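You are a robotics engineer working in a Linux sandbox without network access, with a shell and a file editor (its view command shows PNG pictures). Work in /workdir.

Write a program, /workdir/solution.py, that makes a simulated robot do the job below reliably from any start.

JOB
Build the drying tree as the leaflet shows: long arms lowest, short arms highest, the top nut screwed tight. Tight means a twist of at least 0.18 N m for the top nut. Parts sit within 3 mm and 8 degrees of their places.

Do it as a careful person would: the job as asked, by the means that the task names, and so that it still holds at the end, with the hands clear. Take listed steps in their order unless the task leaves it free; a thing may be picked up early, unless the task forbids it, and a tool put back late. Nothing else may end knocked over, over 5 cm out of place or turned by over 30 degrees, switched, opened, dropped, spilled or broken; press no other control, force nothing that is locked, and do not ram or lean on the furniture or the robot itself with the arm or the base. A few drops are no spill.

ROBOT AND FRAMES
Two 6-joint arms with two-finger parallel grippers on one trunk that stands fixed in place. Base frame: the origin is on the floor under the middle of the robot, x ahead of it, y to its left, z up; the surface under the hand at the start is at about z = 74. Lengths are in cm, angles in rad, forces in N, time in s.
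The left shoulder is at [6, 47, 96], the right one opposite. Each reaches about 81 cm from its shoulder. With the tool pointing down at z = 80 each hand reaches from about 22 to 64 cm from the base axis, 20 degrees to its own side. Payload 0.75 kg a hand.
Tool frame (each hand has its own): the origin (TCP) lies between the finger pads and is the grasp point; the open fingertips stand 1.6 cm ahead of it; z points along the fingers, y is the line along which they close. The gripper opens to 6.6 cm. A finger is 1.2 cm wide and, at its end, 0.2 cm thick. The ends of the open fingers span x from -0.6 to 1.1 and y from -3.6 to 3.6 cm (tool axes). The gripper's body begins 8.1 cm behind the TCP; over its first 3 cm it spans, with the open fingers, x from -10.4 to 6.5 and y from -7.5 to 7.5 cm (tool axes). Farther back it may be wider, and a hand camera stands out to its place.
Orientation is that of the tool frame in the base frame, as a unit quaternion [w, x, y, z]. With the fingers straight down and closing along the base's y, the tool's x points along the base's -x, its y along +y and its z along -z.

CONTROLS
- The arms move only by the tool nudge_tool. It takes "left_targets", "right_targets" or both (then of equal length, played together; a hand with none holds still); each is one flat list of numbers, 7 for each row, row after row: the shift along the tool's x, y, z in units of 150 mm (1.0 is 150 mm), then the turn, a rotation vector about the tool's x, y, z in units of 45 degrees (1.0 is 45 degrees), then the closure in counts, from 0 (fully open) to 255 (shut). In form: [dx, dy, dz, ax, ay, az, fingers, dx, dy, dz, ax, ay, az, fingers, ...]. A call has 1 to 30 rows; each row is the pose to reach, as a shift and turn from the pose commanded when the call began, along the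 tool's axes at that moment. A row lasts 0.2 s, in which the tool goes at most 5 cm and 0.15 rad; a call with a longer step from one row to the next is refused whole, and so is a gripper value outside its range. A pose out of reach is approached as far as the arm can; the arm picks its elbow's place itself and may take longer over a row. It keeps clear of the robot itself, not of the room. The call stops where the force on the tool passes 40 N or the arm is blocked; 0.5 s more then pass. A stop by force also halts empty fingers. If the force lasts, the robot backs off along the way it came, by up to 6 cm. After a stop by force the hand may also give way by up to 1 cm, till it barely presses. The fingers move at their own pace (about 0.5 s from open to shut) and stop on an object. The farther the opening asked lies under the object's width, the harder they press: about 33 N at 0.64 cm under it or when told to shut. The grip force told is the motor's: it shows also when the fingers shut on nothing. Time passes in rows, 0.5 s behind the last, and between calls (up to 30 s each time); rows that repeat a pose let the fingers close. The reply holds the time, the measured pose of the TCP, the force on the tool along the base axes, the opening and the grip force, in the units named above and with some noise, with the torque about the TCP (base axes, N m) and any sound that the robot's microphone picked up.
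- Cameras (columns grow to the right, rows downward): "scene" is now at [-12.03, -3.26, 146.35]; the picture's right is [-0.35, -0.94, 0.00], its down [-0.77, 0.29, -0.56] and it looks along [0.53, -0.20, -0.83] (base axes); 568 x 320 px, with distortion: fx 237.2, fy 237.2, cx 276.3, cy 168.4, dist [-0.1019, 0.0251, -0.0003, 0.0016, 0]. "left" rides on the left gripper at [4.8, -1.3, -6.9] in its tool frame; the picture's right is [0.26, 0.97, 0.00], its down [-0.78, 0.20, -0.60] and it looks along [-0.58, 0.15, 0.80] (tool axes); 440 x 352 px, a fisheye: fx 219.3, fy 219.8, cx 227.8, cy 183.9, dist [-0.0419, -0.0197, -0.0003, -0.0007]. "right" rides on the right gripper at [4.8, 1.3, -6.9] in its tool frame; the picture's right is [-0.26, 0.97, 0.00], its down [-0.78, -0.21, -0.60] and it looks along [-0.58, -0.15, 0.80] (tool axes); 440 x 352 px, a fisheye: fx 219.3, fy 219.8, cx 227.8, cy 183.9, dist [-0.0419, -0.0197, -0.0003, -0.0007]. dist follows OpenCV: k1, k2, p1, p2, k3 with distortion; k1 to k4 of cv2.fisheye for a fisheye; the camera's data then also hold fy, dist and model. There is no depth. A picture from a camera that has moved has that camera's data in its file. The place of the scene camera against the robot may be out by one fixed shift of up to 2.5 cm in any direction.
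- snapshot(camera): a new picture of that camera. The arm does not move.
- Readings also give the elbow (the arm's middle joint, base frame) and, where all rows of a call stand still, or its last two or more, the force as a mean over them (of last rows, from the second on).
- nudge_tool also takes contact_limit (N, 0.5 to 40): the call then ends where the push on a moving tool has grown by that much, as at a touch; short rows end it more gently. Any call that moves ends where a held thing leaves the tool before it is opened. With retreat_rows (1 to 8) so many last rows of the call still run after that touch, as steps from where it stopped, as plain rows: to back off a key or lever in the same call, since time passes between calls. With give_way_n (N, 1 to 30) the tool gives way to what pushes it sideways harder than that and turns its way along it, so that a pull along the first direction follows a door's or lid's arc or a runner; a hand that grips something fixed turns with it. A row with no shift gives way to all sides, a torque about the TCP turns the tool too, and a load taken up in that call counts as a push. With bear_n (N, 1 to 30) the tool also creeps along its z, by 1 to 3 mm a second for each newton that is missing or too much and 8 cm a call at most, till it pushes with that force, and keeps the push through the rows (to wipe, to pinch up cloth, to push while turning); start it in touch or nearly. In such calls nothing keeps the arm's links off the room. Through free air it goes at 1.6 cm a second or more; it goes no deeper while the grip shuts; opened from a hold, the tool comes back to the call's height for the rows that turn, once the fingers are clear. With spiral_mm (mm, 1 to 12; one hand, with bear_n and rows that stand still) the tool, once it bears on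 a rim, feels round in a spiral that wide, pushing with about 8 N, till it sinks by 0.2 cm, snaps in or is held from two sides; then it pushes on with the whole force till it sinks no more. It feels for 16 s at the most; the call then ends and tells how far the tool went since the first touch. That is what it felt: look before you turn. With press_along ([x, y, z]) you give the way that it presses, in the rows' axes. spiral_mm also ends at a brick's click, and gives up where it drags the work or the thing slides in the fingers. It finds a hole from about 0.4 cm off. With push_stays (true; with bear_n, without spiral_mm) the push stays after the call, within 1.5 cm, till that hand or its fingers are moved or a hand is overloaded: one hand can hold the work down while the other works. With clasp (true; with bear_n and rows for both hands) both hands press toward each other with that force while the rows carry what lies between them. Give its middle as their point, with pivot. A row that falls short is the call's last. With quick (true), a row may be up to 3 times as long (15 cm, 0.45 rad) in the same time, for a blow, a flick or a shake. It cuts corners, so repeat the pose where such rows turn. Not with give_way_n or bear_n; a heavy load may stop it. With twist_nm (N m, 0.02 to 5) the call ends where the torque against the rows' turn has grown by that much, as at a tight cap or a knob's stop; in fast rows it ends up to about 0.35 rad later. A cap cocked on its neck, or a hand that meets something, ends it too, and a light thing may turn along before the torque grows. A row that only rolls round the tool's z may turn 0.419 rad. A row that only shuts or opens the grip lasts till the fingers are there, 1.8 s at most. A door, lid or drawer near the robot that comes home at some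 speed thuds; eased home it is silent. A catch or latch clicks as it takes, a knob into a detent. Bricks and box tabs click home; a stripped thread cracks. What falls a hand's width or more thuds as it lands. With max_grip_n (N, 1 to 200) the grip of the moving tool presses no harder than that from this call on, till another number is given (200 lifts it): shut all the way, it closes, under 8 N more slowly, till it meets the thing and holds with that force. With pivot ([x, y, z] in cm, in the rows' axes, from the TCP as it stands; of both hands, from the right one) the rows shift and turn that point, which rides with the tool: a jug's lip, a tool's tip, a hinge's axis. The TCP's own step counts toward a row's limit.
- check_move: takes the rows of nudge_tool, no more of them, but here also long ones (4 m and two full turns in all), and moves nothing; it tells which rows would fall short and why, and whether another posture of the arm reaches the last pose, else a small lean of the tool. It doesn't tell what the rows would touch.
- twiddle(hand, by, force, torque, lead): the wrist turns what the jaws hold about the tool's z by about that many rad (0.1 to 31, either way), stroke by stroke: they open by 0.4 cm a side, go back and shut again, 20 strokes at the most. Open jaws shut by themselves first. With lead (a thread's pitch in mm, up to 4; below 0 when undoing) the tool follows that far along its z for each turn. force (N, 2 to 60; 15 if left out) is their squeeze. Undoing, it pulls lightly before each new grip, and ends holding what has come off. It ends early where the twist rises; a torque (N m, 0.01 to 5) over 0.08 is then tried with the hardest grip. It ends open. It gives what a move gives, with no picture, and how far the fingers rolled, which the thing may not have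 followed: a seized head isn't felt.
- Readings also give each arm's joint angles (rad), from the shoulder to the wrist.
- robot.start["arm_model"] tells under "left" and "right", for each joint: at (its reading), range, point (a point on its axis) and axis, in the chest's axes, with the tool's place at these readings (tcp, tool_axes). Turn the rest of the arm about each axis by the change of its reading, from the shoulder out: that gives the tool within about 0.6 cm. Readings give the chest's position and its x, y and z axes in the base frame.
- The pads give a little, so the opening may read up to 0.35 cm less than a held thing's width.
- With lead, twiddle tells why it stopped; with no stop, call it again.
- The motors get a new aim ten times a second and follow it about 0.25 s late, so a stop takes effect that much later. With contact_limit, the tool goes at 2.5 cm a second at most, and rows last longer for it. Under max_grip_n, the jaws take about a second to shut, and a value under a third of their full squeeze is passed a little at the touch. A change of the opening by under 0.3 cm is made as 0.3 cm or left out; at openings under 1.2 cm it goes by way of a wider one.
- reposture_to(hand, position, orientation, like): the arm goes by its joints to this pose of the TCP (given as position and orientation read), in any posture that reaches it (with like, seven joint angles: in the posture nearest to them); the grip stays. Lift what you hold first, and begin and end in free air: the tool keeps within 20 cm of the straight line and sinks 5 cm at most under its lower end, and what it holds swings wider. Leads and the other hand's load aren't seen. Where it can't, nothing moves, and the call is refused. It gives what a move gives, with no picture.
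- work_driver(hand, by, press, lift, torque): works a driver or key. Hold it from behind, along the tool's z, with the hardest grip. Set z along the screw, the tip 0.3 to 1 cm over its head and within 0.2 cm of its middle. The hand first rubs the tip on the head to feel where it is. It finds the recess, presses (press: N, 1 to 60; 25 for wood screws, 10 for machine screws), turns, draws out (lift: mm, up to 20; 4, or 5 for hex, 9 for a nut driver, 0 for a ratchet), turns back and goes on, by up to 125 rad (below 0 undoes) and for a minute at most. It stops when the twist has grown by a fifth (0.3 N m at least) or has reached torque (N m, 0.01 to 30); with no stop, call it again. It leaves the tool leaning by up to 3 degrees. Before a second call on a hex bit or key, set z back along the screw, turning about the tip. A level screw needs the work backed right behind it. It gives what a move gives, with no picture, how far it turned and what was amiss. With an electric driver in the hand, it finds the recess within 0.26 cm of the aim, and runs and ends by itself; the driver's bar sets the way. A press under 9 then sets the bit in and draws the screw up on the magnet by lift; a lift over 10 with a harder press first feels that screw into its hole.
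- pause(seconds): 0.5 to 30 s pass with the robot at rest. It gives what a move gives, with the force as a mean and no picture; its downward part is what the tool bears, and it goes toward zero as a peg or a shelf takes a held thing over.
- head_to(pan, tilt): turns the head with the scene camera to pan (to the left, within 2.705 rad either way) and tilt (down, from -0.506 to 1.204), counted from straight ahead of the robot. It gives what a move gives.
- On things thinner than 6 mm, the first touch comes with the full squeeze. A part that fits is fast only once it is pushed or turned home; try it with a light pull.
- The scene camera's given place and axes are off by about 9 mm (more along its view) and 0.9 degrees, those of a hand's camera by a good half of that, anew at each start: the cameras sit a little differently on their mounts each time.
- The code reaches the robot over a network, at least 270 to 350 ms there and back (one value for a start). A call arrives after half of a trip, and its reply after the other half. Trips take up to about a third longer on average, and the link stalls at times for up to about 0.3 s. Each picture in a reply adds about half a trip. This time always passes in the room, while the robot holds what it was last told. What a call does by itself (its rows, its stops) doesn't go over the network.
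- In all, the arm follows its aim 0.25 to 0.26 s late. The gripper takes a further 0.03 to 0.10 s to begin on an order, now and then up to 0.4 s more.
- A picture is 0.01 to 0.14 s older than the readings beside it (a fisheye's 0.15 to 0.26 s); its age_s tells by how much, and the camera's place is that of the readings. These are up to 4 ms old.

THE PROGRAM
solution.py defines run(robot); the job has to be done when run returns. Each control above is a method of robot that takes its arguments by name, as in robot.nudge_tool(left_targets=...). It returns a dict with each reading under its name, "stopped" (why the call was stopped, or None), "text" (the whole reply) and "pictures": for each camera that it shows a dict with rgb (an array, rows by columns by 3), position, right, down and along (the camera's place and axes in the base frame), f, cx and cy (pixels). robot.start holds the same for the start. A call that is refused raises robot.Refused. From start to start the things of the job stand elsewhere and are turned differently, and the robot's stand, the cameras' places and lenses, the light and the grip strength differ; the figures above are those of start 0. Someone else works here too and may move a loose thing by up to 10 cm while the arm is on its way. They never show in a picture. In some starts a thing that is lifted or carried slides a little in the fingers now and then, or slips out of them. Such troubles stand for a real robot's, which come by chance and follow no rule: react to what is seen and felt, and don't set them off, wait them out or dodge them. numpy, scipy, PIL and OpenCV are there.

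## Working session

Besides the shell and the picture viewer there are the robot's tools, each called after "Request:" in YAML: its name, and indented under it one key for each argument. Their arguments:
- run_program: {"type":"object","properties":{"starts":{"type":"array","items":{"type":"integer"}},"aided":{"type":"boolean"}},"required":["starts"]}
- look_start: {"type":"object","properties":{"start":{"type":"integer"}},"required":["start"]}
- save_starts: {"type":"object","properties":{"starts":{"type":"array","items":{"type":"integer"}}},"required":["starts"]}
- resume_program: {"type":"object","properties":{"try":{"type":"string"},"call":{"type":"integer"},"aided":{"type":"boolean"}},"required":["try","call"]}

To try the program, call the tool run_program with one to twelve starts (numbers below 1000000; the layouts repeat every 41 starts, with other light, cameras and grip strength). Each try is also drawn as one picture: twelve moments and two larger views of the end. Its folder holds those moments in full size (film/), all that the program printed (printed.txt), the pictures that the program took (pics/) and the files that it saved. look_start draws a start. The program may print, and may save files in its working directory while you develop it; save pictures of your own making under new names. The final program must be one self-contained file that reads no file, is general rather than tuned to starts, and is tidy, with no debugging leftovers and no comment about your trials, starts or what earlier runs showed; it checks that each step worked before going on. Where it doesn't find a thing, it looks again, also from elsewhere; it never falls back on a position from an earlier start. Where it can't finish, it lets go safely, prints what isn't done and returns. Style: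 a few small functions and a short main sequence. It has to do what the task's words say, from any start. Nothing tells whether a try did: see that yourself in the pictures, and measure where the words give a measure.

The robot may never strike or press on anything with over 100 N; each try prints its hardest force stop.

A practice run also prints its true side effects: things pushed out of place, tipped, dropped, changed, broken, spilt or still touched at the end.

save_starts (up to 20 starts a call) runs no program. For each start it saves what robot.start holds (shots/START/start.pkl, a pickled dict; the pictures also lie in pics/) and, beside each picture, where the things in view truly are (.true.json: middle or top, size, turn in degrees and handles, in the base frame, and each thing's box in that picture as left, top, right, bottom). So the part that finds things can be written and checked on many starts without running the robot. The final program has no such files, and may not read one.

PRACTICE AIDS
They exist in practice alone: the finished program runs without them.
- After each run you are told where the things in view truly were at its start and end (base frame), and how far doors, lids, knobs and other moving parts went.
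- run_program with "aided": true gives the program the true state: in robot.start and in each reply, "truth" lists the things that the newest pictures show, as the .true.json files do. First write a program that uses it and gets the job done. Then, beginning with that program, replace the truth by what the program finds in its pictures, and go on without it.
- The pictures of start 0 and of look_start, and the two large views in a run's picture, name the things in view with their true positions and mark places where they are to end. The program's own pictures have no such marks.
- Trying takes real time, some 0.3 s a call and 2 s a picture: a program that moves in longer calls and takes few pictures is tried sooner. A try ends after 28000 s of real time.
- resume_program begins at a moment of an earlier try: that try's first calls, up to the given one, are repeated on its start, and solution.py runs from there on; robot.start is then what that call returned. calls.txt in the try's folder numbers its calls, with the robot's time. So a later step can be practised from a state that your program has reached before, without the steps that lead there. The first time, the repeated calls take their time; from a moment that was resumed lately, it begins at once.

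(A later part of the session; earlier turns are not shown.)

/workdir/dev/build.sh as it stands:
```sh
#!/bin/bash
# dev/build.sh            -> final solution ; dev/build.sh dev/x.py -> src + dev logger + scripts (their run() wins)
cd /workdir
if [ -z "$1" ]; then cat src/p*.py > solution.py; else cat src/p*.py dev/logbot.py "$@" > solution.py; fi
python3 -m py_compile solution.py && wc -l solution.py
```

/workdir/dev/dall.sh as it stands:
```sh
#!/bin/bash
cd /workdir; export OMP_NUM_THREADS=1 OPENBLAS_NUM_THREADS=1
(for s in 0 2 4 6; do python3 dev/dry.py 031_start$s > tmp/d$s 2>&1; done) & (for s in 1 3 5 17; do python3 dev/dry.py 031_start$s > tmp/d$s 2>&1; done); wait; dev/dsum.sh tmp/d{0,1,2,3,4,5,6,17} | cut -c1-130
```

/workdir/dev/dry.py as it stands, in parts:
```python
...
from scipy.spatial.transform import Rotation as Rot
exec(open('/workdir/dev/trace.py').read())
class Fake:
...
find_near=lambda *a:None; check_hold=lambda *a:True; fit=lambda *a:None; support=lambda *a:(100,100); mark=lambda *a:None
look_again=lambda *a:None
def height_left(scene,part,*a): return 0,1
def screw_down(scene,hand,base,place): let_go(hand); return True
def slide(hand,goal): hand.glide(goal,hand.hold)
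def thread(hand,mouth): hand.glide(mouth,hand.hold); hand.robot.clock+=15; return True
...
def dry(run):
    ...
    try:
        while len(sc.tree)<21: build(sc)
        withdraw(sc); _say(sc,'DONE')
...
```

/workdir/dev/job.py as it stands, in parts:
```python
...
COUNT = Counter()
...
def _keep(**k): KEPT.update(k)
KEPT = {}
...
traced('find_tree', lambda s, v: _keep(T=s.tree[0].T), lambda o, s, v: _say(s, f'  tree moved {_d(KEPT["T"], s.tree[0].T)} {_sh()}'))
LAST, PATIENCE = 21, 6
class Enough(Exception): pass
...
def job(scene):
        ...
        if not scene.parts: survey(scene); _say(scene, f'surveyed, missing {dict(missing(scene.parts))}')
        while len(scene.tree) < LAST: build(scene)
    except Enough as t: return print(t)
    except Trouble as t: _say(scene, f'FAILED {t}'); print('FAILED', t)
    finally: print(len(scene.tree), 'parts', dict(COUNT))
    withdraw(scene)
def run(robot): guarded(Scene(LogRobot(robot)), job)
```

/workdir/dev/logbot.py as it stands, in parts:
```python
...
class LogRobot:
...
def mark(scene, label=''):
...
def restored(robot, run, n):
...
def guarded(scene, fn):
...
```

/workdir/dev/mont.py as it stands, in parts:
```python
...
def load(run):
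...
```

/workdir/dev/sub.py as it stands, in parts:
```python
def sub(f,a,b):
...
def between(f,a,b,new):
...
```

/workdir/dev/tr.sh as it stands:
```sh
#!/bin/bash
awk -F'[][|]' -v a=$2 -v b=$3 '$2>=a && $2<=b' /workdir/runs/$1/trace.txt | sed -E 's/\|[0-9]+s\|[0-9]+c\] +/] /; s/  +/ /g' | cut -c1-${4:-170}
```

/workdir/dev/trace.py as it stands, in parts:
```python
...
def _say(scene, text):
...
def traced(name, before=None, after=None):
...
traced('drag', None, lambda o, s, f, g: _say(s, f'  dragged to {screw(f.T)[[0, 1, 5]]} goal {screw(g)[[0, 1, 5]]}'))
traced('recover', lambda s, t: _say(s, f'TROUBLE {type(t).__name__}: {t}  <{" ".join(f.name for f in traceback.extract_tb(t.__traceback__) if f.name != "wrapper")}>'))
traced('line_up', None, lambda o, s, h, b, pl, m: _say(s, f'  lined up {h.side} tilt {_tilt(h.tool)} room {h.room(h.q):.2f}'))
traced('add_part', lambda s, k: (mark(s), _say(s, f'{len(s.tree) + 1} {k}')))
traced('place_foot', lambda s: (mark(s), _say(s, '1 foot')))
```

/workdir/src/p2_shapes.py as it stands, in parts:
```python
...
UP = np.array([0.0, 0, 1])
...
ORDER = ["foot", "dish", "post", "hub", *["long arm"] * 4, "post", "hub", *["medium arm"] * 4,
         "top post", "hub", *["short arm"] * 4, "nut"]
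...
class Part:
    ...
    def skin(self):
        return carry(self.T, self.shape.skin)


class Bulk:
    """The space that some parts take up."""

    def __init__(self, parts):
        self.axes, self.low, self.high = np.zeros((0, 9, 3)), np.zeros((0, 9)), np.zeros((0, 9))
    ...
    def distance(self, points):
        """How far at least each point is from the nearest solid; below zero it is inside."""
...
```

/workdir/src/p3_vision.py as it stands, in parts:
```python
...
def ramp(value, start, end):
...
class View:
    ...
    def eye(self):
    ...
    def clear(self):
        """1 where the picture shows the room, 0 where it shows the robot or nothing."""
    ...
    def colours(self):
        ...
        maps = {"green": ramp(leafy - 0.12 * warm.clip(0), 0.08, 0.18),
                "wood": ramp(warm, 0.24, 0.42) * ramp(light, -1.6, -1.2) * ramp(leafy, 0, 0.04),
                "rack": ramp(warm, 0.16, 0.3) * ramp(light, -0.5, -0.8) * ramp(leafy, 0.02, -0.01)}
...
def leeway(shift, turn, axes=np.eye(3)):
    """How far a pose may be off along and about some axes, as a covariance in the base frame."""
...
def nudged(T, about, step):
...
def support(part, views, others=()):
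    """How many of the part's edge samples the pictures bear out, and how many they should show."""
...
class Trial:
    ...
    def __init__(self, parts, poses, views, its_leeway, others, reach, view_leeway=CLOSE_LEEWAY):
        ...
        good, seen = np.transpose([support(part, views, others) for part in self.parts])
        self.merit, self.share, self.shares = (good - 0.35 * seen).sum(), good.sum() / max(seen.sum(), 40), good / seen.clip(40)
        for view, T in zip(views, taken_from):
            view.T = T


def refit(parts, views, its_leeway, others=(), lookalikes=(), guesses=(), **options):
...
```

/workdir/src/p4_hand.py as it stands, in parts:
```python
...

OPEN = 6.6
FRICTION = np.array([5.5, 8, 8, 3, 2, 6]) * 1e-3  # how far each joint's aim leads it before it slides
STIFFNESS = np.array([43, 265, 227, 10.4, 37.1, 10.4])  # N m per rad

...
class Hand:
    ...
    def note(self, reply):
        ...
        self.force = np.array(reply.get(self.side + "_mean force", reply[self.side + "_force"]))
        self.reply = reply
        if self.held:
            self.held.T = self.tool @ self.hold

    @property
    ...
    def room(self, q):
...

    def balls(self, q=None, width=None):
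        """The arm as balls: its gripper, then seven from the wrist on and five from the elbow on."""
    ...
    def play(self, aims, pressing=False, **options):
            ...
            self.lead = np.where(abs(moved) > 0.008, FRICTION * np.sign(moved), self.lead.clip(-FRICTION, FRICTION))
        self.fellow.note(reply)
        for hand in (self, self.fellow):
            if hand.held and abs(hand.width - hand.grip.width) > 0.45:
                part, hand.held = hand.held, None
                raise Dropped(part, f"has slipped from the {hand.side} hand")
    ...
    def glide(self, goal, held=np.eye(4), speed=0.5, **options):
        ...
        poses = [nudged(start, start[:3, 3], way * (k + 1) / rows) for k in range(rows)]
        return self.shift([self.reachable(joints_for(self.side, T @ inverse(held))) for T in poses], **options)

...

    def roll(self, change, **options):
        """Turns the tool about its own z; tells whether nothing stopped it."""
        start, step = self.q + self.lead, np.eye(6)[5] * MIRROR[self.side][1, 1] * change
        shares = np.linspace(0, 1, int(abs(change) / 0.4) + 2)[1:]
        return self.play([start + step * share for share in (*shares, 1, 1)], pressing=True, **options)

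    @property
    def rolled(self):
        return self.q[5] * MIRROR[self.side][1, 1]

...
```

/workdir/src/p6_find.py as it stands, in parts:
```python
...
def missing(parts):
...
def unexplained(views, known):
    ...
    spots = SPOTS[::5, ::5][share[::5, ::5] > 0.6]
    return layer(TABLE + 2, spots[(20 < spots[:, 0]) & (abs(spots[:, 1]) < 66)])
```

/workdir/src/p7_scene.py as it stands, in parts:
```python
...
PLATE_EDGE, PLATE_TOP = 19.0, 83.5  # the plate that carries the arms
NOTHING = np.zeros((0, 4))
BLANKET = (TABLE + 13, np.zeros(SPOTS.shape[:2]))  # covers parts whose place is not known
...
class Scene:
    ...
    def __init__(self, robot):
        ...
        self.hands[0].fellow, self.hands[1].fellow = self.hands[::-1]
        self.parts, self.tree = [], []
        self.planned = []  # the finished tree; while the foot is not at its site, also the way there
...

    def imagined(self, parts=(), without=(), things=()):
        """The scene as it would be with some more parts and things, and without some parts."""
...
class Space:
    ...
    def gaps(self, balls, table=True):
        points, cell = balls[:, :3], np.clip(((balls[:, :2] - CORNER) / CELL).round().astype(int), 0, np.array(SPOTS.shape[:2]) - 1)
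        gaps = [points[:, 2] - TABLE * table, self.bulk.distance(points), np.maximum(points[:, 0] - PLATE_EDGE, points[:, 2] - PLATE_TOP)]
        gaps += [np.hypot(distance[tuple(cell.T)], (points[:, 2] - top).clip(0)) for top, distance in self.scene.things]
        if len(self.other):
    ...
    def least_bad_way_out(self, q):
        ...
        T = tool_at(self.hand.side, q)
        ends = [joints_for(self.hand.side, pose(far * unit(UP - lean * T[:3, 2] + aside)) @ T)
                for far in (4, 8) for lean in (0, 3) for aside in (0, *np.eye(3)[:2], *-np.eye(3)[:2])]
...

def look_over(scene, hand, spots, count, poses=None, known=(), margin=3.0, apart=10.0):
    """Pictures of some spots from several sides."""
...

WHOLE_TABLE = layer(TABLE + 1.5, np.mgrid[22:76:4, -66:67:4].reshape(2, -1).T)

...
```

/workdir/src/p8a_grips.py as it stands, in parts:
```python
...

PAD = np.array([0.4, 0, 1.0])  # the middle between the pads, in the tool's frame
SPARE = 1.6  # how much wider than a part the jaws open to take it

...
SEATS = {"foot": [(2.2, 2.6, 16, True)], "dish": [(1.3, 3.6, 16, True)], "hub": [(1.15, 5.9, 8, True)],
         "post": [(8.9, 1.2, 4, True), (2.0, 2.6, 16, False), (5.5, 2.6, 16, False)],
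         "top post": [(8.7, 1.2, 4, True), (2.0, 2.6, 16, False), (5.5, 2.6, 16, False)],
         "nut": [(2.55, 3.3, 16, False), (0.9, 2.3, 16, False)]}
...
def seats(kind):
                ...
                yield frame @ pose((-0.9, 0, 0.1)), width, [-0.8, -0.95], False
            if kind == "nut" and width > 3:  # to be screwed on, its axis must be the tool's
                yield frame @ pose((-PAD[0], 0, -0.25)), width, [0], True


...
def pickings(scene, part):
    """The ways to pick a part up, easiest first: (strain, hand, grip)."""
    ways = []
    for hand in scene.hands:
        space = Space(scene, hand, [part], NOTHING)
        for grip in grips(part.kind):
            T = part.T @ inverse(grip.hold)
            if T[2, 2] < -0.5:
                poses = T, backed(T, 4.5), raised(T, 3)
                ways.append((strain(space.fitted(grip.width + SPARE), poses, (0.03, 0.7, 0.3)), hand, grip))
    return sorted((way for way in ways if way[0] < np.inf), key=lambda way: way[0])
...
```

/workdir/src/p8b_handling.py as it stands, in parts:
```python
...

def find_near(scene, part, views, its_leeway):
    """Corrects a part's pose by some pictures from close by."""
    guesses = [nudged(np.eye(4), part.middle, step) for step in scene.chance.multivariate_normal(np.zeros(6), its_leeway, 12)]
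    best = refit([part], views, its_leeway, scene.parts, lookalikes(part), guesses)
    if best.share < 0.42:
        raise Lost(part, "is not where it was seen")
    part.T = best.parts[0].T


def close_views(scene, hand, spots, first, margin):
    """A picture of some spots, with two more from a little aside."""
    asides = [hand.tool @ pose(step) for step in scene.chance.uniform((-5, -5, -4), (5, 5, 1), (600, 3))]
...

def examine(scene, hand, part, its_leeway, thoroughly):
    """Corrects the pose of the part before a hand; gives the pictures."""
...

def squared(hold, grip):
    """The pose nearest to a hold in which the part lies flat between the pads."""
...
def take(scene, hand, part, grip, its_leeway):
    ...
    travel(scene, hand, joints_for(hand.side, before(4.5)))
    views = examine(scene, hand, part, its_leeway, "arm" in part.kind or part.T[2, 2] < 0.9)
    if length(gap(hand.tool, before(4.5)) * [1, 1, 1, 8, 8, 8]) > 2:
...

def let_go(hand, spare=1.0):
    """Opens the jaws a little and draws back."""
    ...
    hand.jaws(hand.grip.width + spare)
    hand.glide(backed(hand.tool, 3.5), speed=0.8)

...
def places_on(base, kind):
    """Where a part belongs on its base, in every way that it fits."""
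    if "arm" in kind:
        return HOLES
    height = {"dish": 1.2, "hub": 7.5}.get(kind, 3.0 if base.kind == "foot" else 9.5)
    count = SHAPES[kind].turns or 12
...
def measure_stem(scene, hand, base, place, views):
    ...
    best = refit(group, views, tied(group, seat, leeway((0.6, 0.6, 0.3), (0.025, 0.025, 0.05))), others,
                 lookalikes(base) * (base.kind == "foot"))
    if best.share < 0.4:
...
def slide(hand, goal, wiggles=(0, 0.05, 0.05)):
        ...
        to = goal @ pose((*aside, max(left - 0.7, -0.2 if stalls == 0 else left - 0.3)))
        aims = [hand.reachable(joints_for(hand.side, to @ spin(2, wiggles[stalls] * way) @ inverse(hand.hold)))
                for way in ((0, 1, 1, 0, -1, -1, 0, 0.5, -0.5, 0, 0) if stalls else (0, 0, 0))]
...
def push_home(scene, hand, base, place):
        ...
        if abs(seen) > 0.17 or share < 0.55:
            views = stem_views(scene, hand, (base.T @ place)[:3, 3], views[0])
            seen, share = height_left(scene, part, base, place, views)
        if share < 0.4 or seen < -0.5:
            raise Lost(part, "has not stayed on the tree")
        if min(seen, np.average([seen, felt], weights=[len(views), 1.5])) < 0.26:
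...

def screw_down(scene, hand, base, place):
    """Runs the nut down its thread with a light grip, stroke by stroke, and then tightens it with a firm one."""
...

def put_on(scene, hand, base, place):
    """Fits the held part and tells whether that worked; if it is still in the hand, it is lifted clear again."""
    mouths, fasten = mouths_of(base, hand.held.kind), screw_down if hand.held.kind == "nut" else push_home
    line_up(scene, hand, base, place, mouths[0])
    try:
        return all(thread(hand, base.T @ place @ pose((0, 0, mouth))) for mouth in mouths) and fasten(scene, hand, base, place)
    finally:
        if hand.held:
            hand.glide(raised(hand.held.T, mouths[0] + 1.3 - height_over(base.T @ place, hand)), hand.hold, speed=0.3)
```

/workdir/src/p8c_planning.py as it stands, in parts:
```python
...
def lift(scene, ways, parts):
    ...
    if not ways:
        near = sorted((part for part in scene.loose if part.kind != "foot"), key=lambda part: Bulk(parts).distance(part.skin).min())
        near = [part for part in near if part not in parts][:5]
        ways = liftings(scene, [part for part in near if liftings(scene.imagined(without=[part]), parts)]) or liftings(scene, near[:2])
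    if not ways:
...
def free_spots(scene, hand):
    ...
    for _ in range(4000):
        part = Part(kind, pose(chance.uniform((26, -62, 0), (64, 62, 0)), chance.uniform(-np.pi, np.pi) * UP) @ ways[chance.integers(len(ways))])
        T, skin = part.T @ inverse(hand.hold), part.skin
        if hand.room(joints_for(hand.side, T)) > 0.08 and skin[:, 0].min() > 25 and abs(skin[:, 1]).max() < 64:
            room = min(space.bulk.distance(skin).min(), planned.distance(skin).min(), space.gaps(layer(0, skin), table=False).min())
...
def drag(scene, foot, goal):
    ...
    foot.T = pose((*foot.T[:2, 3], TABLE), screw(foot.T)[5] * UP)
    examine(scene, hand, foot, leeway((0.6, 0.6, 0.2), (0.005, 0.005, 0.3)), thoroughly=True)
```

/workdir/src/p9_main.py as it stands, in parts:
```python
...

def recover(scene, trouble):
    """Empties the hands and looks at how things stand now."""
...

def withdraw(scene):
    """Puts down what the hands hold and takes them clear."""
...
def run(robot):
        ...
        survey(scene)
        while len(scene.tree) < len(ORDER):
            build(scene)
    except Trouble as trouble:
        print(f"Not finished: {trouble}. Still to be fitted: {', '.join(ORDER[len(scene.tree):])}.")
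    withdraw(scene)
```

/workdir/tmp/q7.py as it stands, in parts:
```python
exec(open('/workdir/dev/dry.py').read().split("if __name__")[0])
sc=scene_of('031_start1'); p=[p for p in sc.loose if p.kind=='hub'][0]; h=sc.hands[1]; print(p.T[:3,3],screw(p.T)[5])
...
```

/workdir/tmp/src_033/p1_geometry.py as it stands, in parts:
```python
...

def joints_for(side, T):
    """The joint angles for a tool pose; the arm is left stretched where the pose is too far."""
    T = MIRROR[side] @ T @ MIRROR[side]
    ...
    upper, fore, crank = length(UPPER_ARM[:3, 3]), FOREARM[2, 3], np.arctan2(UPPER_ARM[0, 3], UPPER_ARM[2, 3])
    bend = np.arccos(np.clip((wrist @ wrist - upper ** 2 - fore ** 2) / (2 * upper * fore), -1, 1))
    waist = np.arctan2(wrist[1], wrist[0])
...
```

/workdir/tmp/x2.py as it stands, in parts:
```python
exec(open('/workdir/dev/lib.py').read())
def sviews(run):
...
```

```bash
cd /workdir && rm -rf tmp/src_034 && cp -r src tmp/src_034 && cat > tmp/e.py <<'E'
import sys; sys.path.insert(0,'/workdir/dev')
from sub import *
# ---- 4: stretched arm
sub('p1_geometry.py','''def joints_for(side, T):
    """The joint angles for a tool pose; the arm is left stretched where the pose is too far."""''','''def joints_for(side, T, straightest=0.0):
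    """The joint angles for a tool pose; where the pose is too far, the arm points at it with the elbow at its straightest."""''')
sub('p1_geometry.py','''    bend = np.arccos(np.clip((wrist @ wrist - upper ** 2 - fore ** 2) / (2 * upper * fore), -1, 1))''',
'''    bend = max(np.arccos(np.clip((wrist @ wrist - upper ** 2 - fore ** 2) / (2 * upper * fore), -1, 1)), straightest - crank)''')
sub('p4_hand.py','''    def balls(self, q=None''','''    def toward(self, T):
        """The posture that comes nearest to a tool pose."""
        return self.reachable(joints_for(self.side, T, min(JOINT_LOW[2], self.read[2]) + self.offset[2]))

    def balls(self, q=None''')
sub('p4_hand.py','[self.reachable(joints_for(self.side, T @ inverse(held))) for T in poses]','[self.toward(T @ inverse(held)) for T in poses]')
sub('p8b_handling.py','hand.reachable(joints_for(hand.side, to @ spin(2, wiggles[stalls] * way) @ inverse(hand.hold)))','hand.toward(to @ spin(2, wiggles[stalls] * way) @ inverse(hand.hold))')
sub('p7_scene.py','ends = [joints_for(self.hand.side, pose(far * unit(UP - lean * T[:3, 2] + aside)) @ T)','ends = [self.hand.toward(pose(far * unit(UP - lean * T[:3, 2] + aside)) @ T)')
# ---- 3: held pose
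sub('p4_hand.py','''        self.reply = reply
        if self.held:
            self.held.T = self.tool @ self.hold
''','''        self.reply = reply
''')
sub('p4_hand.py','''        self.fellow.note(reply)
''','''        self.fellow.note(reply)
        if self.held:
            self.held.T = self.tool @ self.hold
''')
# ---- 7: wider table, wall, bright wood
sub('p3_vision.py','* ramp(leafy, 0, 0.04),','* ramp(leafy + 0.02 * ramp(light, -0.3, 0), 0, 0.04),')
sub('p7_scene.py','np.mgrid[22:76:4, -66:67:4]','np.mgrid[22:76:4, -74:75:4]')
sub('p6_find.py','(abs(spots[:, 1]) < 66)','(abs(spots[:, 1]) < 74)')
sub('p7_scene.py','''NOTHING = np''','''SIDE = 90.0  # the hands stay within this to the left and right, clear of the wall and the next table
NOTHING = np''')
sub('p7_scene.py','''        gaps = [points[:, 2] - TABLE * table, self.bulk.distance(points), np.maximum(points[:, 0] - PLATE_EDGE, points[:, 2] - PLATE_TOP)]
        gaps += [np.hypot(distance[tuple(cell.T)], (points[:, 2] - top).clip(0)) for top, distance in self.scene.things]''',
'''        x, y, z = points.T
        gaps = [z - TABLE * table, SIDE - abs(y), np.maximum(x - PLATE_EDGE, z - PLATE_TOP), self.bulk.distance(points)]
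        gaps += [np.hypot(distance[tuple(cell.T)], (z - top).clip(0)) for top, distance in self.scene.things]''')
sub('p8c_planning.py','abs(skin[:, 1]).max() < 64','abs(skin[:, 1]).max() < 59')
sub('p8c_planning.py','(26, -62, 0), (64, 62, 0)','(26, -58, 0), (64, 58, 0)')
# ---- 5: posts
sub('p8a_grips.py','"post": [(8.9,','"post": [(9.5,')
sub('p8a_grips.py','"top post": [(8.7,','"top post": [(8.95,')
between('p8b_handling.py','def find_near','def close_views','''def find_near(scene, part, views, its_leeway):
    """Corrects a part's pose by some pictures from close by; the newest of them must show it, too."""
    guesses = [nudged(np.eye(4), part.middle, step) for step in scene.chance.multivariate_normal(np.zeros(6), its_leeway, 24)]
    best = refit([part], views, its_leeway, scene.parts, lookalikes(part), guesses)
    good, seen = support(best.parts[0], views[-1:], [other for other in scene.parts if other is not part])
    if best.share < 0.42 or good < 0.25 * seen - 5:
        raise Lost(part, "is not where it was seen")
    part.T = best.parts[0].T


''')
between('p8b_handling.py','def examine','def squared','''def examine(scene, hand, part, its_leeway):
    """Corrects the pose of the part before a hand, by pictures from there and from aside; gives the pictures."""
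    first = scene.look(hand)
    find_near(scene, part, [first], its_leeway)
    views = close_views(scene, hand, part.skin, first, 1.8)
    find_near(scene, part, views, its_leeway)
    return views


''')
sub('p8b_handling.py','examine(scene, hand, part, its_leeway, "arm" in part.kind or part.T[2, 2] < 0.9)','examine(scene, hand, part, its_leeway)')
sub('p8c_planning.py',', thoroughly=True)',')')
# ---- 6
sub('p2_shapes.py','''        return carry(self.T, self.shape.skin)
''','''        return carry(self.T, self.shape.skin)

    @property
    def surfaced(self):
        """Its pose, raised where it seems sunk into the table."""
        return raised(self.T, max(TABLE - self.skin[:, 2].min(), 0))
''')
sub('p8a_grips.py','''            T = part.T @ inverse(grip.hold)
            if T[2, 2]''','''            T = lying @ inverse(grip.hold)
            if T[2, 2]''')
sub('p8a_grips.py','''    ways = []
    for hand in scene.hands:''','''    ways, lying = [], part.surfaced
    for hand in scene.hands:''')
sub('p8b_handling.py','''        T = part.T @ inverse(grip.hold)
        if Space(scene, hand, [part]).fitted(grip.width + SPARE).clearance(joints_for(hand.side, T)) < -0.3:
            raise NoWay(f"the {part.kind} cannot be taken as it lies now")
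        return backed(T, far)''','''        posture = joints_for(hand.side, part.surfaced @ inverse(grip.hold))
        if Space(scene, hand, [part]).fitted(grip.width + SPARE).clearance(posture) < -0.3:
            raise NoWay(f"the {part.kind} cannot be taken as it lies now")
        return backed(part.T @ inverse(grip.hold), far)''')
sub('p8c_planning.py','''        near = sorted((part for part in scene.loose if part.kind != "foot"), key=lambda part: Bulk(parts).distance(part.skin).min())
        near = [part for part in near if part not in parts][:5]
        ways = liftings(scene, [part for part in near if liftings(scene.imagined(without=[part]), parts)]) or liftings(scene, near[:2])''',
'''        others = [part for part in scene.loose if part.kind != "foot" and part not in parts]
        near = sorted(others, key=lambda part: Bulk(parts).distance(part.skin).min())[:5]
        groups = [[part] for part in near] + [near[:count] for count in range(2, 6)]
        ways = next(filter(None, (liftings(scene.imagined(without=group), parts) and liftings(scene, group) for group in groups)), [])''')
E
python3 tmp/e.py; grep -n "max_grip\|grip_force" -r src | head; python3 - <<'E'
import pickle
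L=pickle.load(open('/workdir/runs/034_start15/log.pkl','rb'))
for n in range(1136,1152):
    name,k,r=L[n-1]
    if name!='snapshot': print(n,{x:y for x,y in k.items() if 'targets' not in x},r['right_grip_width'],r['right_grip_force'],r['right_joint angles'][-1],r['right_position'],r['right_torque'][2])
E
```

```text
src/p8b_handling.py:51:        hand.jaws(OPEN, max_grip_n=200)
src/p8b_handling.py:276:        hand.jaws(0, max_grip_n=8)
src/p8b_handling.py:295:    hand.jaws(0, max_grip_n=200)
1136 {} 3.2 32.6 -0.543 [30.8, -6.76, 110.61] 0.02
1137 {} 3.2 33.3 -0.532 [30.43, -6.54, 110.02] -0.04
1138 {} 3.2 32.9 -0.546 [30.6, -6.99, 110.56] -0.06
1139 {} 3.2 32.6 -0.538 [30.99, -6.65, 109.29] -0.07
1140 {} 3.2 32.7 -0.539 [31.02, -6.59, 109.29] -0.07
1141 {'max_grip_n': 8} 3.23 8.6 -0.539 [31.07, -6.45, 109.28] -0.07
1142 {'twist_nm': 0.12} 3.23 8.4 2.236 [31.04, -6.41, 109.18] 0.06
1143 {} 3.23 8.3 2.236 [30.99, -6.42, 109.18] -0.06
1144 {} 4.32 0.1 2.234 [30.93, -6.45, 109.19] -0.06
1145 {} 4.32 0.1 -2.347 [30.92, -6.44, 109.1] -0.06
1147 {} 4.32 0.1 -2.351 [30.64, -6.87, 109.48] 0.02
1148 {} 4.32 0.2 -2.351 [30.76, -6.93, 109.33] 0.0
1149 {'max_grip_n': 8} 3.3 5.7 -2.351 [30.86, -6.84, 109.19] 0.06
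1150 {'twist_nm': 0.12} 3.3 5.3 2.244 [30.73, -6.81, 109.13] 0.11
1151 {} 3.3 5.4 2.241 [30.7, -6.8, 109.13] -0.06
```

```bash
cd /workdir && cat > tmp/e.py <<'E'
import sys; sys.path.insert(0,'/workdir/dev')
from sub import *
# newest view inside Trial
sub('p3_vision.py','''good / seen.clip(40)
''','''good / seen.clip(40)
        good, seen = support(self.parts[0], views[-1:], others)
        self.still_there = good > 0.28 * seen - 5
''')
sub('p8b_handling.py','''    good, seen = support(best.parts[0], views[-1:], [other for other in scene.parts if other is not part])
    if best.share < 0.42 or good < 0.25 * seen - 5:''','''    if best.share < 0.42 or not best.still_there:''')
# hand
sub('p8a_grips.py','''PAD = np.array([0.4, 0, 1.0])  # the middle between the pads, in the tool's frame
''','')
sub('p4_hand.py','''OPEN = 6.6
''','''OPEN = 6.6
PAD = np.array([0.4, 0, 1.0])  # the middle between the pads, in the tool's frame
''')
between('p4_hand.py','    def toward','    def balls','''    def toward(self, T):
        """The posture for a tool pose, or the one that stretches toward it."""
        return joints_for(self.side, T, min(JOINT_LOW[2], self.read[2]) + self.offset[2])

''')
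sub('p4_hand.py','[self.toward(T @ inverse(held)) for T in poses]','[self.reachable(self.toward(T @ inverse(held))) for T in poses]')
sub('p8b_handling.py','hand.toward(to @ spin(2, wiggles[stalls] * way) @ inverse(hand.hold))','hand.reachable(hand.toward(to @ spin(2, wiggles[stalls] * way) @ inverse(hand.hold)))')
between('p4_hand.py','    def roll(','    @property\n    def rolled','''    def roll(self, change, **options):
        """Turns the downward tool about the line between its pads, by the wrist alone; tells whether nothing stopped it."""
        start, step = self.q + self.lead, np.eye(6)[5] * MIRROR[self.side][1, 1] * change
        pads, aims = tool_at(self.side, start) @ pose(PAD), np.linspace(start, start + step, int(abs(change) / 0.14) + 2)
        for q in aims:
            q[3:5] += np.linalg.solve(jacobian(self.side, q, pose(PAD))[:2, 3:5], gap(tool_at(self.side, q) @ pose(PAD), pads)[:2])
        return self.play([*aims[1:], aims[-1]], pressing=True, **options)

''')
# grips
sub('p8a_grips.py','''            if kind == "nut" and width > 3:  # to be screwed on, its axis must be the tool's
                yield frame @ pose((-PAD[0], 0, -0.25)), width, [0], True
''','''            if kind == "nut" and width > 3:  # to be screwed on, it must be held from straight above
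                yield frame, width, [0], True
''')
# nut
sub('p8b_handling.py','''    """Where a part belongs on its base, in every way that it fits."""''','''    """Where a part belongs on its base, in every way that it fits; the nut belongs where its thread takes."""''')
sub('p8b_handling.py','{"dish": 1.2, "hub": 7.5}','{"dish": 1.2, "hub": 7.5, "nut": 10.3}')
sub('p8b_handling.py','''def let_go(hand, spare=1.0):''','''def let_go(hand, spare=1.0, far=3.5):''')
sub('p8b_handling.py','hand.glide(backed(hand.tool, 3.5), speed=0.8)','hand.glide(backed(hand.tool, far), speed=0.8)')
between('p8b_handling.py','def screw_down',None,'''def put_on(scene, hand, base, place):
    """Fits the held part and tells whether that worked; if it is still in the hand, it is lifted clear again."""
    mouths = mouths_of(base, hand.held.kind)
    line_up(scene, hand, base, place, mouths[0])
    try:
        if not all(thread(hand, base.T @ place @ pose((0, 0, mouth))) for mouth in mouths):
            return False
        if hand.held.kind != "nut":
            return push_home(scene, hand, base, place)
        stroke(hand)
        let_go(hand, OPEN, OVER_NUT)
        return True
    finally:
        if hand.held:
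            hand.glide(raised(hand.held.T, mouths[0] + 1.3 - height_over(base.T @ place, hand)), hand.hold, speed=0.3)


# ------------------------------------------------------------------ screwing the nut down

STROKE = 2.0  # the wrist rolls so far to either side
OVER_NUT = 1.7  # the hand lifts so far to roll back
TIGHT = 0.37  # N m; less the wrist's friction, this is still well over the twist that is asked for


def stroke(hand):
    """Turns the nut with a light grip as far as the wrist goes; tells whether it ran free."""
    hand.held = None
    hand.jaws(0, max_grip_n=10)
    return hand.width > 3 and hand.roll(np.clip(STROKE - hand.rolled, 0.1, 2 * STROKE), twist_nm=0.12)


def tighten(hand):
    """Turns the nut with a firm grip, in small steps; tells whether it has come tight."""
    hand.jaws(0, max_grip_n=200)
    twists = [0]
    while len(twists) < 70 and min(twists[-2:]) < TIGHT and hand.width > 3:
        hand.roll(0.015)
        twists.append(hand.twist)
    return min(twists[-2:]) >= TIGHT and hand.width > 3


def reach_round(scene, hand, nut, margin):
    """Sets the open jaws round the nut's knob, rolled back for a stroke; tells whether they got there."""
    def pads(height):
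        x, y, _ = nut.middle - hand.shoulder
        return looking(carry(nut.T, 2.6 * UP) + height * UP, np.arctan2(y, x) + STROKE)

    travel(scene, hand, hand.toward(pads(OVER_NUT) @ pose(-PAD)), margin)
    find_near(scene, nut, [scene.look(hand)], leeway((0.8, 0.8, 0.15), 0.02))
    hand.glide(pads(1.3), pose(PAD))
    hand.glide(pads(0.5), pose(PAD))
    return hand.settle(pads(0), pose(PAD))


def screw_down(scene):
    """Runs the nut down its thread, stroke by stroke, and tightens it when it has met the hub."""
    nut, hub, free = scene.tree[-1], scene.tree[-6], True
    hand = scene.nearest_hand(nut)
    for count in range(24):
        if reach_round(scene, hand, nut, 1.2 if count else 2):
            down = not free and (count > 11 or (inverse(hub.T) @ nut.T)[2, 3] < 2.3)
            scene.tight = down and tighten(hand)
            free = not scene.tight and stroke(hand)
        let_go(hand, OPEN, OVER_NUT)
        if scene.tight:
            return
    raise Trouble("the nut does not come tight")
''')
sub('p8b_handling.py','''                 lookalikes(base) * (base.kind == "foot"))''','''                 lookalikes(base) * (base.kind == "foot"), map(pose, scene.chance.normal(0, (1, 1, 0), (16, 3))))''')
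sub('p8b_handling.py','''views[0])
            seen, share = height_left''','''views[0])
            if share < 0.55:
                measure_stem(scene, hand, base, place, views)
            seen, share = height_left''')
sub('p7_scene.py','''        self.parts, self.tree = [], []''','''        self.parts, self.tree, self.tight = [], [], False''')
sub('p7_scene.py','''    def imagined(''','''    def nearest_hand(self, part):
        return min(self.hands, key=lambda hand: length(hand.shoulder - part.middle))

    def imagined(''')
between('p9_main.py','def recover','def withdraw','''def find_on_tree(scene, kind):
    """Looks whether a missing part of the next kind sits in its place after all."""
    base, places = seating(scene.tree, kind)
    hand, spots = scene.nearest_hand(base), np.array([carry(base.T @ place, 0.5 * UP) for place in places])
    for view in look_over(scene.imagined(), hand, spots, 1, facing(scene, hand, spots, (14, 20), (0.4, 1.2))):
        views = stem_views(scene, hand, spots[0] - 0.5 * UP, view)
        measure_stem(scene, hand, base, places[0], views)
        for place in places[:4]:
            part = Part(kind, base.T @ place)
            height, share = height_left(scene, part, base, place, views)
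            if share > 0.5:
                scene.parts.append(part)
                return scene.tree.extend([part] if height < 0.3 else [])


def recover(scene, trouble):
    """Empties the hands and looks at how things stand now; a part that fell, or was left on the tree, is sought anew."""
    for part in scene.loose:
        if isinstance(trouble, Dropped) and trouble.part is part or Bulk(scene.tree).distance(part.T[None, :3, 3]) < 1.5:
            scene.parts.remove(part)
    while scene.holder:
        set_down(scene, scene.holder)
    look_again(scene, trouble.part.middle if isinstance(trouble, Lost) else None)
    if 0 < len(scene.tree) < len(ORDER) and ORDER[len(scene.tree)] in missing(scene.parts):
        find_on_tree(scene, ORDER[len(scene.tree)])
    if len(scene.tree) == 1:  # the bare foot may have left its site
        scene.tree.clear()


def build(scene):
    """The leaflet's next step, tried again after each trouble."""
    trouble = None
    for _ in range(8):
        try:
            if trouble:
                recover(scene, trouble)
            if not scene.tree:
                place_foot(scene)
            return add_part(scene, ORDER[len(scene.tree)]) if len(scene.tree) < len(ORDER) else screw_down(scene)
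        except Trouble as new:
            trouble = new
    raise trouble


''')
sub('p9_main.py','''        while len(scene.tree) < len(ORDER):''','''        while not scene.tight:''')
sub('p9_main.py','''Still to be fitted: {', '.join(ORDER[len(scene.tree):])}.")''','''Still to do: {', '.join([*ORDER[len(scene.tree):], 'tightening the nut'])}.")''')
E
python3 tmp/e.py
```

```text
(no output)
```

```bash
cd /workdir && cat > tmp/e.py <<'E'
import sys; sys.path.insert(0,'/workdir/dev')
from sub import *
sub('p9_main.py','look_over(scene.imagined(), hand','look_over(scene, hand')
sub('/workdir/dev/dry.py','''def screw_down(scene,hand,base,place): let_go(hand); return True
''','''_stroke=stroke
def stroke(hand): _stroke(hand); return False
def tighten(hand): return True
''')
sub('/workdir/dev/dry.py','while len(sc.tree)<21','while not sc.tight')
sub('/workdir/dev/dry.py','look_again=lambda *a:None','look_again=measure_stem=lambda *a:None')
sub('/workdir/dev/job.py','while len(scene.tree) < LAST: build(scene)','while len(scene.tree) < LAST and not scene.tight: build(scene)')
sub('/workdir/dev/job.py','LAST, PATIENCE = 21, 6','LAST, PATIENCE = 22, 6')
sub('/workdir/dev/job.py',"print(len(scene.tree), 'parts', dict(COUNT))","print(len(scene.tree), 'parts, tight', scene.tight, dict(COUNT))")
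sub('/workdir/dev/job.py',"traced('recover', lambda","""traced('stroke', lambda h: _keep(r=h.rolled, P=h.tool @ pose(PAD)), lambda o, h: _say(h.robot.scene, f'    stroke {o} {KEPT["r"]:.2f}>{h.rolled:.2f} w {h.width} moved {gap(KEPT["P"], h.tool @ pose(PAD))[:3]} room {h.room(h.q):.2f} {(h.reply["stopped"] or "")[30:80]}'))
traced('find_on_tree', None, lambda o, s, k: _say(s, f'  on tree? {len(s.tree)}'))
traced('recover', lambda""")
sub('/workdir/dev/trace.py',"traced('place_foot'","traced('screw_down', lambda s: (mark(s), _say(s, '22 screw')))\ntraced('place_foot'")
E
python3 tmp/e.py && time dev/dall.sh; grep -h '!!' tmp/d? tmp/d17 | head
```

```text
d0: [1156|2695s|78c] DONE takes 33 hand 11/11 put 0 trouble 0 clear 0 left 2 site [31.12 -7.87  1.39] from [46.25 -4.72  1.58]
d1: [1067|2524s|64c] DONE takes 29 hand 7/7 put 0 trouble 0 clear 0 left 6 site [31.12 -7.87  1.39] from [41.05 -0.42  1.36]
d2: [1211|2815s|111c] DONE takes 35 hand 10/10 put 3 trouble 0 clear 0 left 2 site [ 32.18 -10.4    1.34] from [ 42.8  -10.05   1.
d3: [1238|2861s|112c] DONE takes 35 hand 8/8 put 4 trouble 0 clear 2 left 3 site [33.05 -9.18 -0.23] from [51.69  0.06  0.1 ]
d4: [1198|2801s|116c] DONE takes 33 hand 7/7 put 3 trouble 0 clear 0 left 12 site [31.12  7.87  0.18] from [49.96 12.06  0.12]
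d5: [1055|2478s|87c] DONE takes 29 hand 7/7 put 1 trouble 0 clear 0 left 4 site [31.12 -7.87  1.39] from [38.44 -7.27  1.25]
d6: [999|2349s|60c] DONE takes 26 hand 5/5 put 0 trouble 0 clear 0 left 4 site [31.12 -7.87  1.39] from [33.22 -5.21  1.09]
d17: [1348|3100s|123c] DONE takes 39 hand 11/11 put 5 trouble 0 clear 0 left 13 site [31.12  7.87  0.18] from [50.8   7.   -0.03]
   !! clearance 6.54 -0.07 -0.07 take
   !! clearance 1.21 -0.07 -0.07 take
real	6m32.136s
user	12m22.705s
sys	0m10.057s
```

```bash
cd /workdir && cat > dev/res.sh <<'E'
#!/bin/bash
# dev/res.sh RUN N [extra script] -> build that resumes the job
cd /workdir; printf '\ndef run(robot): guarded(restored(robot, "%s", %s), job)\n' $1 $2 > tmp/res.py; dev/build.sh dev/trace.py dev/job.py $3 tmp/res.py
E
chmod +x dev/res.sh; dev/res.sh 034_start17 1335
```

```text
2238 solution.py
```

Request:
resume_program:
  try: "034_start17"
  call: 1335
  aided: true

```text
start 17: the program ran to its end; ended at 3224 s after 199 calls; force stops 0; side effects: none; picture: runs/035_start17/film.png
truly, at the start (base frame, cm): drying tree foot middle [50.3, 6.7, 76.9], turned -90.0 degrees; drip dish middle [55.8, 30.4, 74.8], turned -84.0 degrees; post middle [52.9, -14.3, 80.1], turned -112.0 degrees; hub middle [63.8, -39.1, 75.0], turned -174.0 degrees; long arm middle [33.7, 29.8, 76.5], turned 0.0 degrees; long arm middle [38.8, -17.6, 76.5], turned -3.0 degrees; long arm middle [33.6, 33.4, 76.5], turned 0.0 degrees; long arm middle [29.0, -10.9, 74.6], turned 15.0 degrees; post middle [59.4, -16.5, 80.1], turned -81.0 degrees; hub middle [70.2, -27.2, 75.0], turned -147.0 degrees; medium arm middle [32.1, 36.9, 76.5], turned 0.0 degrees; medium arm middle [32.7, -0.8, 74.6], turned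 69.0 degrees; medium arm middle [32.1, 40.5, 76.5], turned 0.0 degrees; medium arm middle [46.5, -18.4, 74.6], turned -92.0 degrees; threaded top post middle [66.2, -14.3, 79.5], turned -117.0 degrees; hub middle [48.1, -34.8, 75.0], turned -67.0 degrees
truly, at the end (base frame, cm): drying tree foot middle [30.4, 7.8, 76.9], turned -83.0 degrees; drip dish middle [30.4, 7.8, 76.0], turned 133.0 degrees; post middle [30.4, 7.8, 83.1], turned -85.0 degrees; hub middle [30.4, 7.8, 95.0], turned -82.0 degrees; long arm middle [22.0, 14.6, 86.3], turned 141.0 degrees; long arm middle [38.8, 1.0, 86.3], turned -39.0 degrees; long arm middle [37.2, 16.1, 86.3], turned 51.0 degrees; long arm middle [23.6, -0.6, 86.3], turned -129.0 degrees; post middle [30.4, 7.8, 92.6], turned -38.0 degrees; hub middle [30.4, 7.8, 104.5], turned -126.0 degrees; medium arm middle [21.1, 6.5, 95.8], turned -172.0 degrees; medium arm middle [31.6, -1.4, 95.8], turned -82.0 degrees; medium arm middle [39.6, 9.0, 95.8], turned 8.0 degrees; medium arm middle [29.2, 17.0, 95.8], turned 98.0 degrees; threaded top post middle [30.4, 7.8, 101.5], turned -81.0 degrees; hub middle [30.4, 7.8, 85.5], turned -129.0 degrees
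21 parts, tight True {'pecks': 2}
[1534] end; real 998 s, cpu 9 s, 146 MB
```

```bash
cd /workdir && dev/tr.sh 035_start17 0 9999; python3 dev/calls.py 035_start17 1505 1531 | awk '{print $1, $(NF-9),$(NF-8),$(NF-7),$(NF-6),$(NF-5),$(NF-4),$(NF-3),$(NF-2),$(NF-1),$NF}'
```

```text
[1335] 21 nut
[1335] take nut@51,27,76 left tilt 0 w3.3 fit at [ 0. -0. 2.6]
[1343] near nut [ 0.06 -0.05 0.07] [ 0. -0. -0.9] share 0.89/1
[1348] near nut [ 0.06 -0.03 0.06] [-0.2 -0.4 0.6] share 0.84/3
[1351] near nut [0.01 0.01 0.02] [-0.1 -0.2 0.3] share 0.85/4
[1354] taken pad off [-0.06 0.06 -0.22] turn [ 0. -0.3 -0. ] w 3.2
[1361] hold share 0.82/1 pad [ 0.15 -0.14 0.01] turn [ 0. 1.2 -0. ] w 3.2
[1365] hold share 0.82/3 pad [ 0.01 -0. 0.03] turn [ 0. -0.9 -0. ] w 3.2
[1366] lined up left tilt 0 room 0.21
[1366] base moved [-0.24 0.31 -0.04] [1. 0.5 0.8] tilt [ 0.6 -0.6] share 0.74/3
[1372] thread True pecks 2 16,69,11 23,9,-49 >68,12,-55
[1374] stroke True -2.19>1.80 w 3.23 moved [-0. 0.17 -0.21] room 0.14 
[1377] 22 screw
[1382] near nut [-0.17 -0.06 -0.02] [-0. 0. 0.] share 0.84/1
[1388] stroke True -2.00>1.99 w 3.25 moved [ 0.08 0.01 -0.11] room 0.29 
[1397] near nut [ 0.02 -0.02 -0.06] [ 0. -0. 0.] share 0.89/1
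[1402] stroke True -1.99>1.99 w 3.28 moved [ 0.02 0.05 -0.06] room 0.28 
[1411] near nut [ 0.02 0.01 -0.09] [ 0. -0. 0.] share 0.87/1
[1418] stroke True -1.99>2.00 w 3.3 moved [0.15 0.09 0.16] room 0.29 
[1425] near nut [ 0.02 -0.03 -0.07] [ 0.1 -0.1 -0. ] share 0.93/1
[1430] stroke True -1.99>1.99 w 3.23 moved [ 0.2 0.04 -0.13] room 0.30 
[1439] near nut [-0.03 0.03 -0.07] [ 0. -0. -0.] share 0.98/1
[1445] stroke True -1.99>1.99 w 3.32 moved [ 0.05 -0.01 -0.3 ] room 0.30 
[1451] near nut [ 0.02 -0.02 -0.1 ] [ 0. -0. -0.] share 0.92/1
[1457] stroke True -1.99>1.99 w 3.23 moved [ 0.09 -0.01 -0.19] room 0.30 
[1466] near nut [ 0. 0.02 -0.08] [-0. -0.1 -0. ] share 0.91/1
[1471] stroke True -1.99>2.00 w 3.3 moved [ 0.03 0.08 -0.16] room 0.31 
[1479] near nut [-0. 0. -0.06] [-0. -0. -0.] share 0.97/1
[1485] stroke True -1.99>1.99 w 3.27 moved [ 0.07 -0.08 -0.33] room 0.30 
[1491] near nut [ 0.02 -0.01 -0.09] [ 0. -0. -0.] share 0.95/1
[1497] stroke False -1.99>0.12 w 3.26 moved [ 0.15 0.01 -0.36] room 0.34 the torque grew by the amount asked; the commande
[1502] near nut [-0.03 0.02 -0.05] [ 0. -0.1 -0. ] share 0.96/1
[1528] tighten True twist 0.40 w 3.23
1505 q5 1.962 w 6.56 F [-0. 0. 1.] tz -0.02
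1506 q5 1.962 w 6.56 F [-2. 5. -2.] tz -0.02
1507 q5 1.962 w 3.23 F [-2. 3. 1.] tz -0.06
1508 q5 1.953 w 3.23 F [-2. 2. 1.] tz 0.14
1509 q5 1.939 w 3.23 F [-1. 2. -0.] tz 0.11
1510 q5 1.923 w 3.23 F [-4. 5. 1.] tz 0.07
1511 q5 1.913 w 3.23 F [-3. 6. -0.] tz 0.08
1512 q5 1.897 w 3.23 F [-5. 7. 0.] tz 0.15
1513 1.88 w 3.23 F [ 2. -3. 9.] tz 0.22
1514 q5 1.862 w 3.23 F [-2. 3. 3.] tz 0.2
1515 q5 1.857 w 3.23 F [-3. 6. -1.] tz 0.21
1516 1.841 w 3.23 F [ 2. -4. 9.] tz 0.27
1517 q5 1.829 w 3.23 F [-0. 0. 4.] tz 0.26
1518 q5 1.81 w 3.23 F [-0. -0. 3.] tz 0.29
1519 q5 1.798 w 3.23 F [-0. 1. 3.] tz 0.31
1520 q5 1.784 w 3.23 F [-2. 3. 0.] tz 0.36
1521 1.77 w 3.23 F [ 1. -2. 7.] tz 0.32
1522 q5 1.749 w 3.23 F [-4. 6. -0.] tz 0.37
1523 q5 1.738 w 3.23 F [-0. 1. 4.] tz 0.35
1524 1.719 w 3.23 F [ 2. -4. 11.] tz 0.37
1525 q5 1.709 w 3.23 F [-2. 3. 4.] tz 0.37
1526 q5 1.691 w 3.23 F [-5. 7. 1.] tz 0.36
1527 q5 1.681 w 3.23 F [-1. 0. 6.] tz 0.41
1528 q5 1.663 w 3.23 F [-6. 8. -1.] tz 0.4
1529 q5 1.665 w 3.23 F [-6. 8. -4.] tz 0.24
1530 q5 1.67 w 6.6 F [-2. 3. -2.] tz 0.02
1531 q5 1.67 w 6.6 F [-6. 7. -5.] tz 0.03
```

View /workdir/runs/035_start17/film.png

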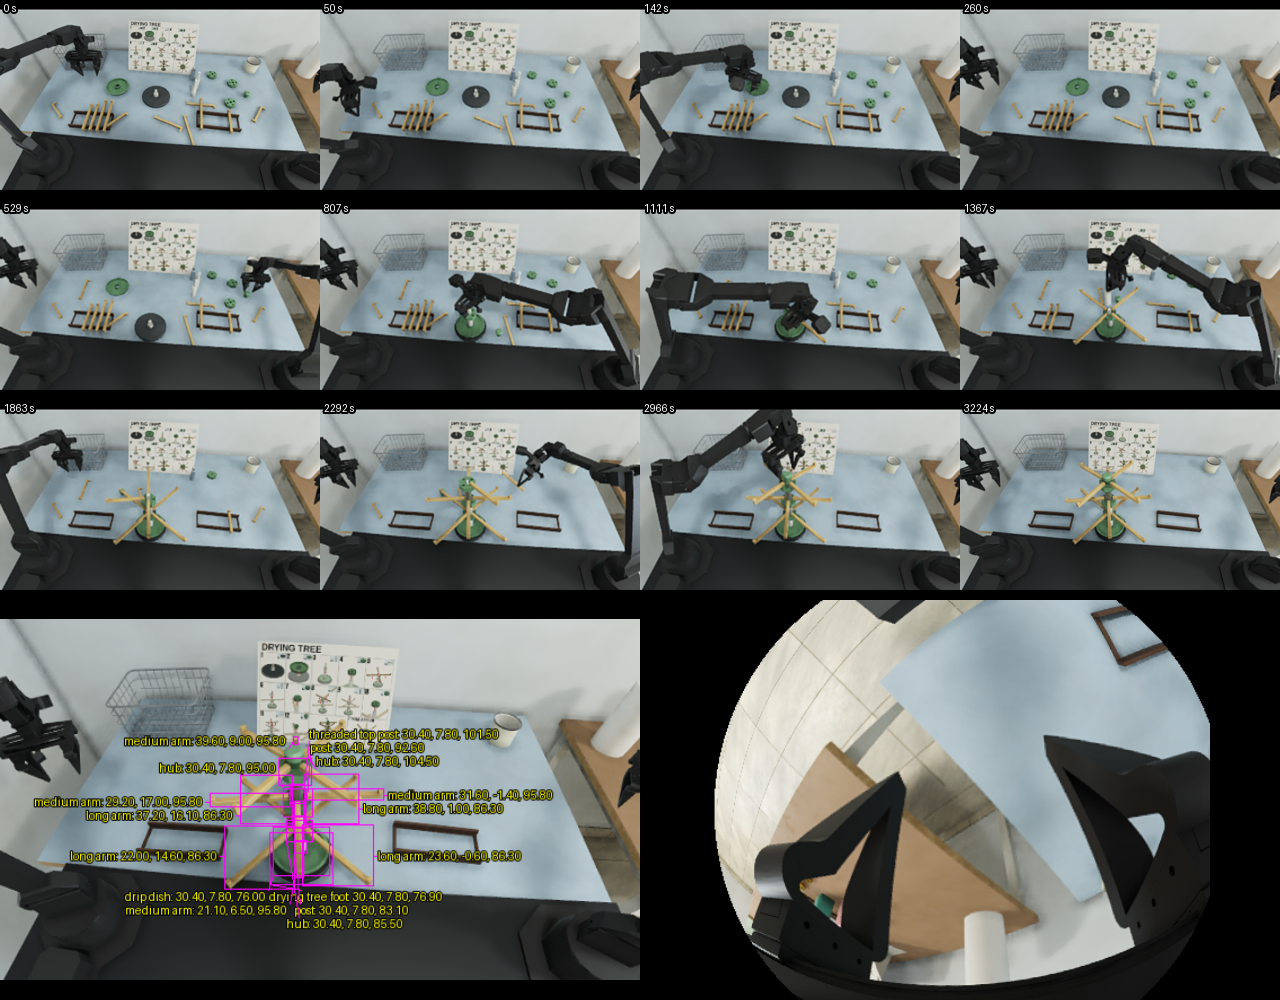

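```bash
cd /workdir && cat > dev/drop.py <<'E'


def drops(scene):
    survey(scene); _say(scene, f'surveyed, missing {dict(missing(scene.parts))}'); print('missing', dict(missing(scene.parts))); mark(scene)
    rng = np.random.default_rng(int(abs(scene.hands[0].offset[0]) * 1e6))
    for kind in ('top post', 'post', 'nut', 'post', 'hub'):
        try:
            parts = [p for p in scene.loose if p.kind == kind]
            lift(scene, liftings(scene, parts), parts)
            hand = scene.holder; part = hand.held; h = rng.uniform(0.5, 9)
            hand.glide(raised(hand.tool, h), speed=1.2)
            hand.held = None; hand.jaws(OPEN); _say(scene, f'dropped {kind} from {h + 3.5:.1f}'); scene.parts.remove(part)
        except Trouble as t: _say(scene, f'trouble {t}')
    _say(scene, 'DROPPED'); mark(scene)
    look_round(scene, WHOLE_TABLE, 13)
    _say(scene, 'LOOKED')
def run(robot): guarded(Scene(LogRobot(robot)), drops)
E
dev/build.sh dev/trace.py dev/job.py dev/drop.py
```

```text
2253 solution.py
```

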